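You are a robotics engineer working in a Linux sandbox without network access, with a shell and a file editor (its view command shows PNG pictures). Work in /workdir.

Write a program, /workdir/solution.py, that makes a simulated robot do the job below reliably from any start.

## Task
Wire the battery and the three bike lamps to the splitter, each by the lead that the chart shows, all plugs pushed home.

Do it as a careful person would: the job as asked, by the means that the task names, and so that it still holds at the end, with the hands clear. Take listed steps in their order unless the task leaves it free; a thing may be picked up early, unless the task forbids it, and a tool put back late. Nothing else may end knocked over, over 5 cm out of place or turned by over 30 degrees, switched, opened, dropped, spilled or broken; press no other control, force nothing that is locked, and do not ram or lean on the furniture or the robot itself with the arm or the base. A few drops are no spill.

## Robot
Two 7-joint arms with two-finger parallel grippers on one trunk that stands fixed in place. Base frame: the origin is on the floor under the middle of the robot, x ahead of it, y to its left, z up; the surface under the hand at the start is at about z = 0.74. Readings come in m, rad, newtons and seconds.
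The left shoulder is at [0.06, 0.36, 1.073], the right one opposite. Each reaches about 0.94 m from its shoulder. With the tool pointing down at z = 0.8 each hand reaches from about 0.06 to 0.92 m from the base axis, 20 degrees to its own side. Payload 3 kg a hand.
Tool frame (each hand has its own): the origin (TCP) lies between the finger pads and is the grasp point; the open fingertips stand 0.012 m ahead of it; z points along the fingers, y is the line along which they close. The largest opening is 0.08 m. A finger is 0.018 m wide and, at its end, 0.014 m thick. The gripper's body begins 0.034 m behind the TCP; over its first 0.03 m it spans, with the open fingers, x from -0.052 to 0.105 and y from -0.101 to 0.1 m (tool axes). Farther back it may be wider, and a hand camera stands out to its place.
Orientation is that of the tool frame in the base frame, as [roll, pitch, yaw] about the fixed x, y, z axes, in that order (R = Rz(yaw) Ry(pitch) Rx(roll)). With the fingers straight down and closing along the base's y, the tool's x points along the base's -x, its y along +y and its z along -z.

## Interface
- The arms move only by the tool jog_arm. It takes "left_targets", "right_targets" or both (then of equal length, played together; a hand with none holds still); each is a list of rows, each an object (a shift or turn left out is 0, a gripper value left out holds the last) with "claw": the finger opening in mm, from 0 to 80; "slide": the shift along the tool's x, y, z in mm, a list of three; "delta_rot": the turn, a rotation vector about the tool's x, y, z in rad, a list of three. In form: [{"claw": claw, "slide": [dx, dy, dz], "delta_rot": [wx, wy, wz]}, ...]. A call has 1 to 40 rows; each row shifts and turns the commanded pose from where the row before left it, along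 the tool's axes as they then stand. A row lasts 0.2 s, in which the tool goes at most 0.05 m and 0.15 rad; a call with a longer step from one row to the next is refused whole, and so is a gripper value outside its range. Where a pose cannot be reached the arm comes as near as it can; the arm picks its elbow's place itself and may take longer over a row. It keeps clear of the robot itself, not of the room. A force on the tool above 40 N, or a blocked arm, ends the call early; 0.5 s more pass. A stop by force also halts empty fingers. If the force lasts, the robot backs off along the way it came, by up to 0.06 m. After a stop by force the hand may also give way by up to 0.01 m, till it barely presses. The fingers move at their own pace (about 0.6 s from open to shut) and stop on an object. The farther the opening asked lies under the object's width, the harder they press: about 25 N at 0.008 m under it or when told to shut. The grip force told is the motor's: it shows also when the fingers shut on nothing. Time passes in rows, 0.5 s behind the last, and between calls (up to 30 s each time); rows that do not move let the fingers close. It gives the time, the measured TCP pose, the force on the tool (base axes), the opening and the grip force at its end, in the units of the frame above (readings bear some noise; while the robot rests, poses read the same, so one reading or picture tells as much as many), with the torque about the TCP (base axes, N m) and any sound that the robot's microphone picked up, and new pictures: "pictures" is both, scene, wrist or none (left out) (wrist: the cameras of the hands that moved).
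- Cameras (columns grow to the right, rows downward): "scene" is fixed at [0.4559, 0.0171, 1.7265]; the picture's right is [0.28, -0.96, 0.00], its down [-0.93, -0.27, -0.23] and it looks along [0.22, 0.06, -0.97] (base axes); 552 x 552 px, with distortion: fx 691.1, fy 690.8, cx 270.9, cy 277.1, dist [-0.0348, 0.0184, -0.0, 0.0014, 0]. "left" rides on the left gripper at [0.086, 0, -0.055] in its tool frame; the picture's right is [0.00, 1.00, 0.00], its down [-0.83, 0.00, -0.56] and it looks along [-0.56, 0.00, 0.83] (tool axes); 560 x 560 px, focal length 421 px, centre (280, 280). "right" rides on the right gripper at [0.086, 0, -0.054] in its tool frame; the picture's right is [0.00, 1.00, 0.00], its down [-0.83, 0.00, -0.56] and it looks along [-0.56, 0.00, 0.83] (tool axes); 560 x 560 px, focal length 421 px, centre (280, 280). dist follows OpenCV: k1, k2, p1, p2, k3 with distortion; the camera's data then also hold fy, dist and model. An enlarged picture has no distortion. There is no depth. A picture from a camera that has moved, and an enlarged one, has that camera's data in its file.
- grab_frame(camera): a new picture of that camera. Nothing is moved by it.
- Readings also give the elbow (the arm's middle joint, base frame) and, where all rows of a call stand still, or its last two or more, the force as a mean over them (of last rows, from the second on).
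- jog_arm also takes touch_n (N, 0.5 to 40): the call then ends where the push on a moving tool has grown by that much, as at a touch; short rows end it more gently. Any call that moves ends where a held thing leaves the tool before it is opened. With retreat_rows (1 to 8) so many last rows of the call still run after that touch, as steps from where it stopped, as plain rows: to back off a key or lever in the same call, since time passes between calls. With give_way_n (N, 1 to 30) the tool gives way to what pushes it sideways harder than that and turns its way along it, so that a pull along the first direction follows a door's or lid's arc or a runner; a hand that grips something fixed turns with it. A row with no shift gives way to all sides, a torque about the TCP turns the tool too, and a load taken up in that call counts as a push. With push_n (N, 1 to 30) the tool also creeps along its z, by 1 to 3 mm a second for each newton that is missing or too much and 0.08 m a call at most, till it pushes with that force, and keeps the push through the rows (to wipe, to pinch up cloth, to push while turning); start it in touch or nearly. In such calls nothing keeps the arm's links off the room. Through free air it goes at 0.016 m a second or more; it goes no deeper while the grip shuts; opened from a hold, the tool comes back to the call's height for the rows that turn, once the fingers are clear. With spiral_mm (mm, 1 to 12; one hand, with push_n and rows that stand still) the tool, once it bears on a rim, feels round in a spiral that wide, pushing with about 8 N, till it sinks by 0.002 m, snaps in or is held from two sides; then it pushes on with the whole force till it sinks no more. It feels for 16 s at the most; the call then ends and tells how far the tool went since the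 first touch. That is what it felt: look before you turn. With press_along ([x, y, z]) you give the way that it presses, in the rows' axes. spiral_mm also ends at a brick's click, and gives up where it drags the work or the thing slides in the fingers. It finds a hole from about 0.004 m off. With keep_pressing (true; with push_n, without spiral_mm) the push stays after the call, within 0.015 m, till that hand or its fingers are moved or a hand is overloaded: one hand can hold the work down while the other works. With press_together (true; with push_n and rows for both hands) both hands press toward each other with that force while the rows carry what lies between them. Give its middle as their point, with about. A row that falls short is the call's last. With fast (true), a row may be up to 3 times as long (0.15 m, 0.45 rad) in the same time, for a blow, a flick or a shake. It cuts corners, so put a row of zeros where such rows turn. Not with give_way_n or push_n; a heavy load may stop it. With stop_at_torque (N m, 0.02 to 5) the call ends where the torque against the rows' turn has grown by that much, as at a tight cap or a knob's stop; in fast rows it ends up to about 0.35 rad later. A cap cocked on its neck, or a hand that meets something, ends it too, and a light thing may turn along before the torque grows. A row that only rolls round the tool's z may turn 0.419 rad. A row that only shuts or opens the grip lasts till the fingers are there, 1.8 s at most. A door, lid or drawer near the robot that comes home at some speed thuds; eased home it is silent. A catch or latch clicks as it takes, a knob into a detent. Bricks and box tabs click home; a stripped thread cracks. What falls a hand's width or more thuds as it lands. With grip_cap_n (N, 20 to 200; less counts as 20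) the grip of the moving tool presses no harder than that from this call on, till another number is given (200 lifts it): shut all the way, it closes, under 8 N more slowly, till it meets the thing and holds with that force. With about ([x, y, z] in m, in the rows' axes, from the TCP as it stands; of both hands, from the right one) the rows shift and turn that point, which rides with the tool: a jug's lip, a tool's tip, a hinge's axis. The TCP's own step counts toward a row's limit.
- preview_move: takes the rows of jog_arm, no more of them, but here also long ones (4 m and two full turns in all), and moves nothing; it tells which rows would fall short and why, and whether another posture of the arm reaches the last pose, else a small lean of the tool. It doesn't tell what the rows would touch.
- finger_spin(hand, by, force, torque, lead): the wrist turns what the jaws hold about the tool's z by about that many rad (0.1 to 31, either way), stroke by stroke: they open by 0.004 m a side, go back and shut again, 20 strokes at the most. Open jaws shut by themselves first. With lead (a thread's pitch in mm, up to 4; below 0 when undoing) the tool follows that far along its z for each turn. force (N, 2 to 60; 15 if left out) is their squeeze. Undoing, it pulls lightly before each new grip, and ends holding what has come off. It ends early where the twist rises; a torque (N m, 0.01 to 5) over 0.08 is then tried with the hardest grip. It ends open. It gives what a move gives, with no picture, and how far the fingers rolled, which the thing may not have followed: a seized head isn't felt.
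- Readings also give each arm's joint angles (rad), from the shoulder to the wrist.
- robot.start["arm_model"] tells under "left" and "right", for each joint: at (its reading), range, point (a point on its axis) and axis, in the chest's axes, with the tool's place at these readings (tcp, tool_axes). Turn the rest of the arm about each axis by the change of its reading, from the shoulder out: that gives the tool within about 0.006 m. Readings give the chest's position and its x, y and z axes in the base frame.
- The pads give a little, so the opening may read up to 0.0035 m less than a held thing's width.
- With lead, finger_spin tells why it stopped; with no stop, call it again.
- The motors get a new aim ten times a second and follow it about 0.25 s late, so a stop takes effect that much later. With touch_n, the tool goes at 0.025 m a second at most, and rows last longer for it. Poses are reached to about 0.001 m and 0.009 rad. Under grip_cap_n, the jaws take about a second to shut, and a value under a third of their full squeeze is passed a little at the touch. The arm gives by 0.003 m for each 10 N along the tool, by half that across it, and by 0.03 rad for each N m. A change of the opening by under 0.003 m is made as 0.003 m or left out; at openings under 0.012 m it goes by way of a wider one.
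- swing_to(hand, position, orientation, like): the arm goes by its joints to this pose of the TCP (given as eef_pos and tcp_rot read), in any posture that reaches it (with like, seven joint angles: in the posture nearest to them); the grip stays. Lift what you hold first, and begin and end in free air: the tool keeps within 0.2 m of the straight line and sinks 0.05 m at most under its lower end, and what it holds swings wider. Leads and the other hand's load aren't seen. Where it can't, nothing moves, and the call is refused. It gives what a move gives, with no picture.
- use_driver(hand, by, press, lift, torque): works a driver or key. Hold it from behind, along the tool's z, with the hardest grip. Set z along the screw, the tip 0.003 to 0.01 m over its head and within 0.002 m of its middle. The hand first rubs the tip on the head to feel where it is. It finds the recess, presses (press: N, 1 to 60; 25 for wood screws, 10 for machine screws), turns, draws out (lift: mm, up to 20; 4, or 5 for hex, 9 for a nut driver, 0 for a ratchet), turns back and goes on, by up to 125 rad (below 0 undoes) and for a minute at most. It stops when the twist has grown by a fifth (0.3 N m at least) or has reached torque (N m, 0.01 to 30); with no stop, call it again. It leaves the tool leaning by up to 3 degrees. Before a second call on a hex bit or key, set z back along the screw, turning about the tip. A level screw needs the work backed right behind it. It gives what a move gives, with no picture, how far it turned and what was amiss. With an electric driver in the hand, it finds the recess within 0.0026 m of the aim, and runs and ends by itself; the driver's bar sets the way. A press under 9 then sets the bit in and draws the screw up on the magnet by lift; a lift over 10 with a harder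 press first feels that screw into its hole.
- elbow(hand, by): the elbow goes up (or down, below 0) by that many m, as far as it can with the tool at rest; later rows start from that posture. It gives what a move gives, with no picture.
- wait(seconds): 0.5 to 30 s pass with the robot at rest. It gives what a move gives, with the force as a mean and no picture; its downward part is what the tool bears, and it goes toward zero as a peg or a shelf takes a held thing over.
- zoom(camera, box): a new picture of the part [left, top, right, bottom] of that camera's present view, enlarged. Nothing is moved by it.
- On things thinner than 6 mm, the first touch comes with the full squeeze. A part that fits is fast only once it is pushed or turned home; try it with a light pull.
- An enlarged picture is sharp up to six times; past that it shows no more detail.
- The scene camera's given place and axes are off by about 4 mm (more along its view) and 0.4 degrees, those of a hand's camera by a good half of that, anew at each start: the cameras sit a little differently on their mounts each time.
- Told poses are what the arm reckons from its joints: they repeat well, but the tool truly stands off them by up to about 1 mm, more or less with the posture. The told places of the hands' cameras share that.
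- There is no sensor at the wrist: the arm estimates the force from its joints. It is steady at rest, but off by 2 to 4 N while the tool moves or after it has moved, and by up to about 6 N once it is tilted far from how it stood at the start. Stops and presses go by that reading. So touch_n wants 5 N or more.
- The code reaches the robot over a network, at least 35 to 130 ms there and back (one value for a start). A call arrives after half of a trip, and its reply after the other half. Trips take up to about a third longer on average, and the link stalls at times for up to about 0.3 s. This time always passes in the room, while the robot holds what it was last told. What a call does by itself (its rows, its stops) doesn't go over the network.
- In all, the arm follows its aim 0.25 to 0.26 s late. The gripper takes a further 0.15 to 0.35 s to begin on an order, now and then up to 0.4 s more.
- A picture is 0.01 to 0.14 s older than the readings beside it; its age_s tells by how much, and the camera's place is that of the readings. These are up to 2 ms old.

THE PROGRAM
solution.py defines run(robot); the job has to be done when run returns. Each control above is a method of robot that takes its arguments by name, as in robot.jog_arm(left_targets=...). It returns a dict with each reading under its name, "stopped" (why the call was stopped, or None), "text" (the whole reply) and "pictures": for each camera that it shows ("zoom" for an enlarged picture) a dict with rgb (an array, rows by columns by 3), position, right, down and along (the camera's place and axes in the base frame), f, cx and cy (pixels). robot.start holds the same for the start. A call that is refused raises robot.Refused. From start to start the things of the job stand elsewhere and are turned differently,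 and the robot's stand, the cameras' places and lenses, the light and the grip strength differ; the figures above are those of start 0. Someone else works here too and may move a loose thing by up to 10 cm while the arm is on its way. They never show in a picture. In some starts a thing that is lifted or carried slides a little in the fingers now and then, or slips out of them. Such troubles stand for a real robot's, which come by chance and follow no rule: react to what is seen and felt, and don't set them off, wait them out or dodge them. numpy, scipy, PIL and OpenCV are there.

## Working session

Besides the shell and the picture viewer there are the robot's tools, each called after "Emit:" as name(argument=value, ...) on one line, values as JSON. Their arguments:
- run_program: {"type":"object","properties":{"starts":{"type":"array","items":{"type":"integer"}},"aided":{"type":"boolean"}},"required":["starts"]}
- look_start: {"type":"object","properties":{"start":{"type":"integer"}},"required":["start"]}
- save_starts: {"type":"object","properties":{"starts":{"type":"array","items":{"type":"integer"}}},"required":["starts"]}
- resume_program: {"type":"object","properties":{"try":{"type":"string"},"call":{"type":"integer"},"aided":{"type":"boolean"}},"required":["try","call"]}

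Start 0 reads:
t: 0.0
left_eef_pos: [0.5319, 0.2376, 1.0453]
left_tcp_rot: [3.142, 0.0, 3.141]
left_force: [0.0, 0.0, 0.0]
left_ft_torque: [0.0, 0.0, 0.0]
left_finger_gap: 0.08
left_grasp_force: 0.2
left_joint angles: [0.143, -0.15, 0.11, 2.311, 0.019, 0.981, 0.239]
left_elbow: [0.0919, 0.3459, 1.3981]
right_eef_pos: [0.5521, -0.2144, 1.0402]
right_tcp_rot: [3.141, -0.002, -3.14]
right_force: [0.0, 0.0, 0.0]
right_ft_torque: [0.0, 0.0, 0.0]
right_finger_gap: 0.08
right_grasp_force: 0.3
right_joint angles: [0.199, -0.068, 0.087, 2.232, 0.007, 0.977, 0.281]
right_elbow: [0.118, -0.341, 1.3939]
chest position: [0.0001, 0.0001, 1.073]
chest axes: [[1.0, 0.0004, 0.0], [-0.0004, 1.0, 0.0], [0.0, 0.0, 1.0]]
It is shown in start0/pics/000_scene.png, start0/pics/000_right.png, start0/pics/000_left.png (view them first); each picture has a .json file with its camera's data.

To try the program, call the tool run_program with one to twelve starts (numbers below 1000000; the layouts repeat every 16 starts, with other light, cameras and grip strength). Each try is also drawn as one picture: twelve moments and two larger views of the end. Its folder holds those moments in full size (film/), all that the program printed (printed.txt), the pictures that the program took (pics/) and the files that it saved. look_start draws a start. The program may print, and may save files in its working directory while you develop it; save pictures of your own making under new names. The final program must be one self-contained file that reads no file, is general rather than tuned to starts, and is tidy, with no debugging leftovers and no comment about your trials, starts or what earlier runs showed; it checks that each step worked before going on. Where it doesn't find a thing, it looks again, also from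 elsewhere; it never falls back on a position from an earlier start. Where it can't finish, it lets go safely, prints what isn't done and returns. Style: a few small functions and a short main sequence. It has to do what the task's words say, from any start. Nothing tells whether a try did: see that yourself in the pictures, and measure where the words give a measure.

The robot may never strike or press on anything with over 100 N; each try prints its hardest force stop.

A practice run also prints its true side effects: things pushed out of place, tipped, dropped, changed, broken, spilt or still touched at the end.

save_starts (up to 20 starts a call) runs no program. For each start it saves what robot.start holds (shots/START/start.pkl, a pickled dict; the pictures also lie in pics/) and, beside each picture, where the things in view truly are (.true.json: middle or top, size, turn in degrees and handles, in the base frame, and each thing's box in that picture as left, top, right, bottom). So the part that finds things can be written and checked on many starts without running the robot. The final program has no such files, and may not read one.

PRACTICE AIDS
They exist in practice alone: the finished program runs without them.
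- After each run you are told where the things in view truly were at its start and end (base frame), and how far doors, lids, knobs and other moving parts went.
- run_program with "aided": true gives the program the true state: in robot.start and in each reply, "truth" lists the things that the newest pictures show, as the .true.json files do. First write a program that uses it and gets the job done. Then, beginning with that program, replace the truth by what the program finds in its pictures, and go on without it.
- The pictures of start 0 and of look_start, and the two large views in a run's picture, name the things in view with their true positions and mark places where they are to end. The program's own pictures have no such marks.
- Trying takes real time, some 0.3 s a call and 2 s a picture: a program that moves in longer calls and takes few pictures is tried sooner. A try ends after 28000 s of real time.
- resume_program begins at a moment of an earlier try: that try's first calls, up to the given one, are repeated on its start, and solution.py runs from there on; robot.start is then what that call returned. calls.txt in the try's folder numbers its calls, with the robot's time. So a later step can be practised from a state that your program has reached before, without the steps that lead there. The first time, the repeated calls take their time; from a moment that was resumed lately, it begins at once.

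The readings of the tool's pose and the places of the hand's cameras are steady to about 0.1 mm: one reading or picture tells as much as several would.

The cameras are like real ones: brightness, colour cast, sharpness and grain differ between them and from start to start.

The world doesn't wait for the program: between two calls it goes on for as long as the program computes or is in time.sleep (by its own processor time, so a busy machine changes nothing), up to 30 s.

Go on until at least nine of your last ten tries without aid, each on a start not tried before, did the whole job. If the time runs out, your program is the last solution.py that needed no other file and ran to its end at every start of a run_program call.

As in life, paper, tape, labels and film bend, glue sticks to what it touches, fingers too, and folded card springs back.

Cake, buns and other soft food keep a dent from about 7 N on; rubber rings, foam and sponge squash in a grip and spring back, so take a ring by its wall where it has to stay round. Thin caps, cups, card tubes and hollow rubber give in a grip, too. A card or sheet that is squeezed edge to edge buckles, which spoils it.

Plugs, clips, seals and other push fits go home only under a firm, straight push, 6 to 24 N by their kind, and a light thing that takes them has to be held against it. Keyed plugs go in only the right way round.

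```bash
cd /workdir; ls -laR . | head -50; cat start0/pics/*.json; nproc; free -g; python3 -c "import cv2, scipy, numpy, sys; print(cv2.__version__, scipy.__version__, numpy.__version__, sys.version)"; pip list 2>/dev/null
```

```text
.:
total 16
drwxr-xr-x  4 agent agent 4096 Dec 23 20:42 .
drwxr-xr-x 22 root  root  4096 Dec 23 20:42 ..
drwxr-xr-x  2 agent agent 4096 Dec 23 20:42 pics
drwxr-xr-x  3 agent agent 4096 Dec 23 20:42 start0

./pics:
total 8
drwxr-xr-x 2 agent agent 4096 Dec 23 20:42 .
drwxr-xr-x 4 agent agent 4096 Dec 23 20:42 ..

./start0:
total 12
drwxr-xr-x 3 agent agent 4096 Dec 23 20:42 .
drwxr-xr-x 4 agent agent 4096 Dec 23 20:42 ..
drwxr-xr-x 2 agent agent 4096 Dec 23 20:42 pics

./start0/pics:
total 1248
drwxr-xr-x 2 agent agent   4096 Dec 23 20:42 .
drwxr-xr-x 3 agent agent   4096 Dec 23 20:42 ..
-rw-r--r-- 1 agent agent    191 Jan  1  1970 000_left.json
-rw-r--r-- 1 agent agent 426961 Jan  1  1970 000_left.png
-rw-r--r-- 1 agent agent    195 Jan  1  1970 000_right.json
-rw-r--r-- 1 agent agent 339901 Jan  1  1970 000_right.png
-rw-r--r-- 1 agent agent    271 Jan  1  1970 000_scene.json
-rw-r--r-- 1 agent agent 485863 Jan  1  1970 000_scene.png
{"position": [0.4462, 0.237, 1.0998], "right": [-0.001, 1.0, 0.0008], "down": [0.8278, 0.0003, 0.561], "along": [0.561, 0.0012, -0.8278], "f": 420.7, "cx": 280.0, "cy": 280.0, "age_s": 0.041}{"position": [0.4668, -0.2143, 1.0952], "right": [-0.0015, 1.0, 0.0002], "down": [0.8284, 0.0011, 0.5602], "along": [0.5602, 0.001, -0.8284], "f": 420.7, "cx": 280.0, "cy": 280.0, "age_s": 0.047}{"position": [0.4559, 0.0171, 1.7265], "right": [0.2765, -0.961, 0.0], "down": [-0.9349, -0.269, -0.2316], "along": [0.2226, 0.064, -0.9728], "f": 691.1, "cx": 270.9, "cy": 277.1, "fy": 690.8, "dist": [-0.0348, 0.0184, -0.0, 0.0014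, 0], "model": "radial", "age_s": 0.044}2
               total        used        free      shared  buff/cache   available
Mem:               3           0           3           0           0           3
Swap:              0           0           0
4.12.0 1.16.1 2.3.5 3.13.15 (main, Aug  5 2026, 12:25:43) [GCC 15.3.0]
```

View /workdir/start0/pics/000_scene.png

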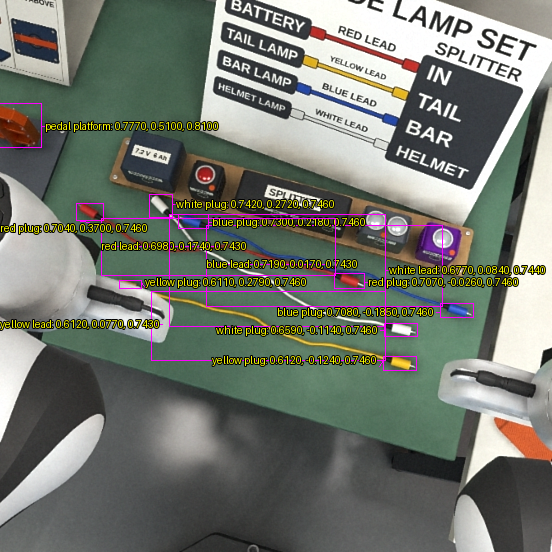

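View /workdir/start0/pics/000_right.png

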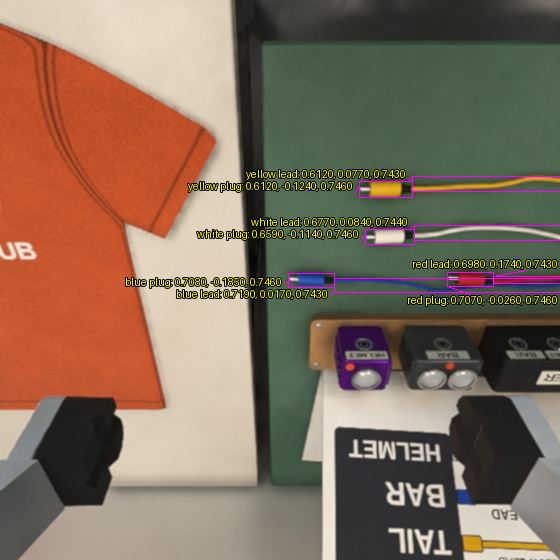

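View /workdir/start0/pics/000_left.png

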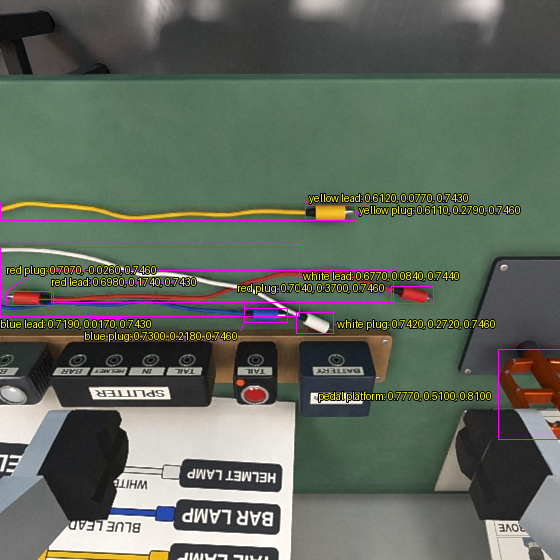

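Emit:
save_starts(starts=[0,1,2,3,4,5,6,7,8,9,10,11,12,13,14,15])

```text
shots/0: start.pkl, pics/000_scene.true.json, pics/000_right.true.json, pics/000_left.true.json
shots/1: start.pkl, pics/000_scene.true.json, pics/000_right.true.json, pics/000_left.true.json
shots/2: start.pkl, pics/000_scene.true.json, pics/000_right.true.json, pics/000_left.true.json
shots/3: start.pkl, pics/000_scene.true.json, pics/000_right.true.json, pics/000_left.true.json
shots/4: start.pkl, pics/000_scene.true.json, pics/000_right.true.json, pics/000_left.true.json
shots/5: start.pkl, pics/000_scene.true.json, pics/000_right.true.json, pics/000_left.true.json
shots/6: start.pkl, pics/000_scene.true.json, pics/000_right.true.json, pics/000_left.true.json
shots/7: start.pkl, pics/000_scene.true.json, pics/000_right.true.json, pics/000_left.true.json
shots/8: start.pkl, pics/000_scene.true.json, pics/000_right.true.json, pics/000_left.true.json
shots/9: start.pkl, pics/000_scene.true.json, pics/000_right.true.json, pics/000_left.true.json
shots/10: start.pkl, pics/000_scene.true.json, pics/000_right.true.json, pics/000_left.true.json
shots/11: start.pkl, pics/000_scene.true.json, pics/000_right.true.json, pics/000_left.true.json
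shots/12: start.pkl, pics/000_scene.true.json, pics/000_right.true.json, pics/000_left.true.json
shots/13: start.pkl, pics/000_scene.true.json, pics/000_right.true.json, pics/000_left.true.json
shots/14: start.pkl, pics/000_scene.true.json, pics/000_right.true.json, pics/000_left.true.json
shots/15: start.pkl, pics/000_scene.true.json, pics/000_right.true.json, pics/000_left.true.json
```

```bash
cd /workdir; ls -la shots/0 shots/0/pics; cat shots/0/pics/000_scene.true.json; echo; python3 -c "
import pickle
s=pickle.load(open('shots/0/start.pkl','rb'))
for k,v in s.items():
    if k=='pictures':
        for c,p in v.items(): print(c,{a:(b if a!='rgb' else b.shape) for a,b in p.items()})
    else: print(k,':',v)
"
python3 -c "
import pickle, numpy as np, cv2
for g in range(4):
    ims=[]
    for i in range(4*g,4*g+4):
        s=pickle.load(open(f'shots/{i}/start.pkl','rb'))
        im=s['pictures']['scene']['rgb'][:,:,::-1].copy()
        im=cv2.resize(im,(800,800),interpolation=cv2.INTER_CUBIC)
        cv2.putText(im,str(i),(10,780),0,1,(0,255,255),2)
        ims.append(im)
    cv2.imwrite(f'/tmp/scene{g}.png',np.vstack([np.hstack(ims[:2]),np.hstack(ims[2:])]))
"
```

```text
shots/0:
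total 2748
drwxr-xr-x  3 agent agent    4096 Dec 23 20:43 .
drwxr-xr-x 18 agent agent    4096 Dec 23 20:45 ..
drwxr-xr-x  2 agent agent    4096 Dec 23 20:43 pics
-rw-r--r--  1 agent agent 2800448 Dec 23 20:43 start.pkl

shots/0/pics:
total 1280
drwxr-xr-x 2 agent agent   4096 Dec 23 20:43 .
drwxr-xr-x 3 agent agent   4096 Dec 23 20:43 ..
-rw-r--r-- 1 agent agent    191 Jan  1  1970 000_left.json
-rw-r--r-- 1 agent agent 436867 Jan  1  1970 000_left.png
-rw-r--r-- 1 agent agent   2311 Jan  1  1970 000_left.true.json
-rw-r--r-- 1 agent agent    195 Jan  1  1970 000_right.json
-rw-r--r-- 1 agent agent 344743 Jan  1  1970 000_right.png
-rw-r--r-- 1 agent agent   2263 Jan  1  1970 000_right.true.json
-rw-r--r-- 1 agent agent    271 Jan  1  1970 000_scene.json
-rw-r--r-- 1 agent agent 487609 Jan  1  1970 000_scene.png
-rw-r--r-- 1 agent agent   2406 Jan  1  1970 000_scene.true.json
{"time_s": 0.0, "things": [{"name": "blue lead", "centre": [0.719, 0.017, 0.743], "corners": [[0.709, -0.164, 0.746], [0.709, -0.164, 0.746], [0.729, 0.197, 0.746], [0.729, 0.197, 0.746]], "top_z": 0.746, "box": [206, 225, 442, 306]}, {"name": "blue plug", "centre": [0.73, 0.218, 0.746], "size": [0.013, 0.013, 0.046], "yaw": -3.0, "tilt": 90, "foot_top_z": [0.74, 0.753], "box": [178, 214, 208, 228]}, {"name": "blue plug", "centre": [0.708, -0.185, 0.746], "size": [0.013, 0.013, 0.046], "yaw": 177.0, "tilt": 90, "foot_top_z": [0.74, 0.753], "box": [440, 303, 473, 317]}, {"name": "red lead", "centre": [0.698, 0.174, 0.743], "corners": [[0.698, 0.35, 0.746], [0.709, -0.005, 0.746], [0.709, -0.005, 0.746], [0.698, 0.35, 0.746]], "top_z": 0.746, "box": [101, 218, 335, 275]}, {"name": "red plug", "centre": [0.704, 0.37, 0.746], "size": [0.013, 0.013, 0.046], "yaw": -16.0, "tilt": 90, "foot_top_z": [0.739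, 0.754], "box": [76, 203, 103, 220]}, {"name": "red plug", "centre": [0.707, -0.026, 0.746], "size": [0.013, 0.013, 0.046], "yaw": 175.0, "tilt": 90, "foot_top_z": [0.739, 0.754], "box": [334, 273, 364, 288]}, {"name": "white lead", "centre": [0.677, 0.084, 0.744], "corners": [[0.658, -0.093, 0.746], [0.658, -0.093, 0.746], [0.731, 0.254, 0.746], [0.731, 0.254, 0.746]], "top_z": 0.746, "box": [169, 214, 385, 326]}, {"name": "white plug", "centre": [0.742, 0.272, 0.746], "size": [0.013, 0.013, 0.046], "yaw": -31.0, "tilt": 90, "foot_top_z": [0.739, 0.754], "box": [149, 194, 172, 217]}, {"name": "white plug", "centre": [0.659, -0.114, 0.746], "size": [0.013, 0.013, 0.046], "yaw": -178.0, "tilt": 90, "foot_top_z": [0.739, 0.754], "box": [384, 323, 417, 336]}, {"name": "yellow lead", "centre": [0.612, 0.077, 0.743], "corners": [[0.611, 0.258, 0.746], [0.612, -0.104, 0.746], [0.612, -0.104, 0.746], [0.611, 0.258, 0.746]], "top_z": 0.746, "box": [151, 291, 385, 360]}, {"name": "yellow plug", "centre": [0.611, 0.279, 0.746], "size": [0.013, 0.013, 0.046], "yaw": 0.0, "tilt": 90, "foot_top_z": [0.74, 0.753], "box": [119, 280, 141, 288]}, {"name": "yellow plug", "centre": [0.612, -0.124, 0.746], "size": [0.013, 0.013, 0.046], "yaw": -180.0, "tilt": 90, "foot_top_z": [0.74, 0.753], "box": [383, 356, 416, 370]}, {"name": "pedal platform", "centre": [0.777, 0.51, 0.81], "size": [0.095, 0.02, 0.101], "yaw": -90.0, "tilt": 0, "foot_top_z": [0.76, 0.861], "box": [-12, 103, 41, 147]}]}
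stopped : None
text : t: 0.0
left_eef_pos: [0.5319, 0.2376, 1.0453]
left_tcp_rot: [3.142, 0.0, 3.141]
left_force: [0.0, 0.0, 0.0]
left_ft_torque: [0.0, 0.0, 0.0]
left_finger_gap: 0.08
left_grasp_force: 0.2
left_joint angles: [0.143, -0.15, 0.11, 2.311, 0.019, 0.981, 0.239]
left_elbow: [0.0919, 0.3459, 1.3981]
right_eef_pos: [0.5521, -0.2144, 1.0402]
right_tcp_rot: [3.141, -0.002, -3.14]
right_force: [0.0, 0.0, 0.0]
right_ft_torque: [0.0, 0.0, 0.0]
right_finger_gap: 0.08
right_grasp_force: 0.3
right_joint angles: [0.199, -0.068, 0.087, 2.232, 0.007, 0.977, 0.281]
right_elbow: [0.118, -0.341, 1.3939]
chest position: [0.0001, 0.0001, 1.073]
chest axes: [[1.0, 0.0004, 0.0], [-0.0004, 1.0, 0.0], [0.0, 0.0, 1.0]]
t : 0.0
left_eef_pos : [0.5319, 0.2376, 1.0453]
left_tcp_rot : [3.142, 0.0, 3.141]
left_force : [0.0, 0.0, 0.0]
left_ft_torque : [0.0, 0.0, 0.0]
left_finger_gap : 0.08
left_grasp_force : 0.2
left_joint angles : [0.143, -0.15, 0.11, 2.311, 0.019, 0.981, 0.239]
left_elbow : [0.0919, 0.3459, 1.3981]
right_eef_pos : [0.5521, -0.2144, 1.0402]
right_tcp_rot : [3.141, -0.002, -3.14]
right_force : [0.0, 0.0, 0.0]
right_ft_torque : [0.0, 0.0, 0.0]
right_finger_gap : 0.08
right_grasp_force : 0.3
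right_joint angles : [0.199, -0.068, 0.087, 2.232, 0.007, 0.977, 0.281]
right_elbow : [0.118, -0.341, 1.3939]
chest position : [0.0001, 0.0001, 1.073]
chest axes : [[1.0, 0.0004, 0.0], [-0.0004, 1.0, 0.0], [0.0, 0.0, 1.0]]
scene {'position': array([0.4559, 0.0171, 1.7265]), 'right': array([ 0.2765, -0.961 ,  0.    ]), 'down': array([-0.9349, -0.269 , -0.2316]), 'along': array([ 0.2226,  0.064 , -0.9728]), 'f': 691.1, 'cx': 270.9, 'cy': 277.1, 'fy': 690.8, 'dist': array([-0.0348,  0.0184, -0.    ,  0.0014,  0.    ]), 'model': 'radial', 'age_s': 0.044, 'rgb': (552, 552, 3)}
right {'position': array([ 0.4668, -0.2143,  1.0952]), 'right': array([-1.5e-03,  1.0e+00,  2.0e-04]), 'down': array([0.8284, 0.0011, 0.5602]), 'along': array([ 0.5602,  0.001 , -0.8284]), 'f': 420.7, 'cx': 280.0, 'cy': 280.0, 'age_s': 0.047, 'rgb': (560, 560, 3)}
left {'position': array([0.4462, 0.237 , 1.0998]), 'right': array([-1.e-03,  1.e+00,  8.e-04]), 'down': array([8.278e-01, 3.000e-04, 5.610e-01]), 'along': array([ 0.561 ,  0.0012, -0.8278]), 'f': 420.7, 'cx': 280.0, 'cy': 280.0, 'age_s': 0.041, 'rgb': (560, 560, 3)}
arm_model : {'left': {'at': [0.14242, -0.14957, 0.10926, 2.31029, 0.01955, 0.98035, 0.23998], 'range': [[-2.86234, 2.86234], [-1.72788, 1.72788], [-2.86234, 2.86234], [0.10472, 3.03687], [-2.86234, 2.86234], [-0.57596, 3.12414], [-3.64774, 2.07694]], 'point': [[0.06, 0.36, 0.0], [0.06, 0.36, 0.0], [0.0134, 0.3667, 0.3125], [0.0924, 0.3463, 0.3247], [0.4464, 0.2581, 0.1794], [0.4464, 0.2581, 0.1794], [0.5319, 0.2373, 0.0723]], 'axis': [[0.0, 0.0, -1.0], [0.1419, 0.9899, 0.0], [0.1476, -0.0212, -0.9888], [0.2478, 0.9687, 0.0163], [-0.8069, 0.1971, 0.5569], [0.2373, 0.9714, 0.0], [0.0002, -0.0001, 1.0]], 'slides': [False, False, False, False, False, False, False], 'tcp': [0.5319, 0.2373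, -0.0277], 'tool_axes': [[-1.0, -0.0004, 0.0002], [-0.0004, 1.0, 0.0001], [-0.0002, 0.0001, -1.0]]}, 'right': {'at': [0.19967, -0.06789, 0.08657, 2.23228, 0.00681, 0.97826, 0.28135], 'range': [[-2.86234, 2.86234], [-1.72788, 1.72788], [-2.86234, 2.86234], [0.10472, 3.03687], [-2.86234, 2.86234], [-0.57596, 3.12414], [-3.64774, 2.07694]], 'point': [[0.06, -0.36, 0.0], [0.06, -0.36, 0.0], [0.039, -0.3643, 0.3153], [0.1179, -0.341, 0.3209], [0.4678, -0.239, 0.1744], [0.4678, -0.239, 0.1744], [0.5522, -0.2146, 0.0673]], 'axis': [[0.0, 0.0, 1.0], [-0.1983, 0.9801, 0.0], [-0.0666, -0.0135, 0.9977], [-0.2821, 0.9594, -0.0059], [0.7961, 0.2307, -0.5595], [-0.2785, 0.9604, -0.0003], [-0.0011, -0.0006, -1.0]], 'slides': [False, False, False, False, False, False, False], 'tcp': [0.5521, -0.2146, -0.0327], 'tool_axes': [[-1.0, -0.0009, 0.0011], [-0.0009, 1.0, -0.0006], [-0.0011, -0.0006, -1.0]]}}
```

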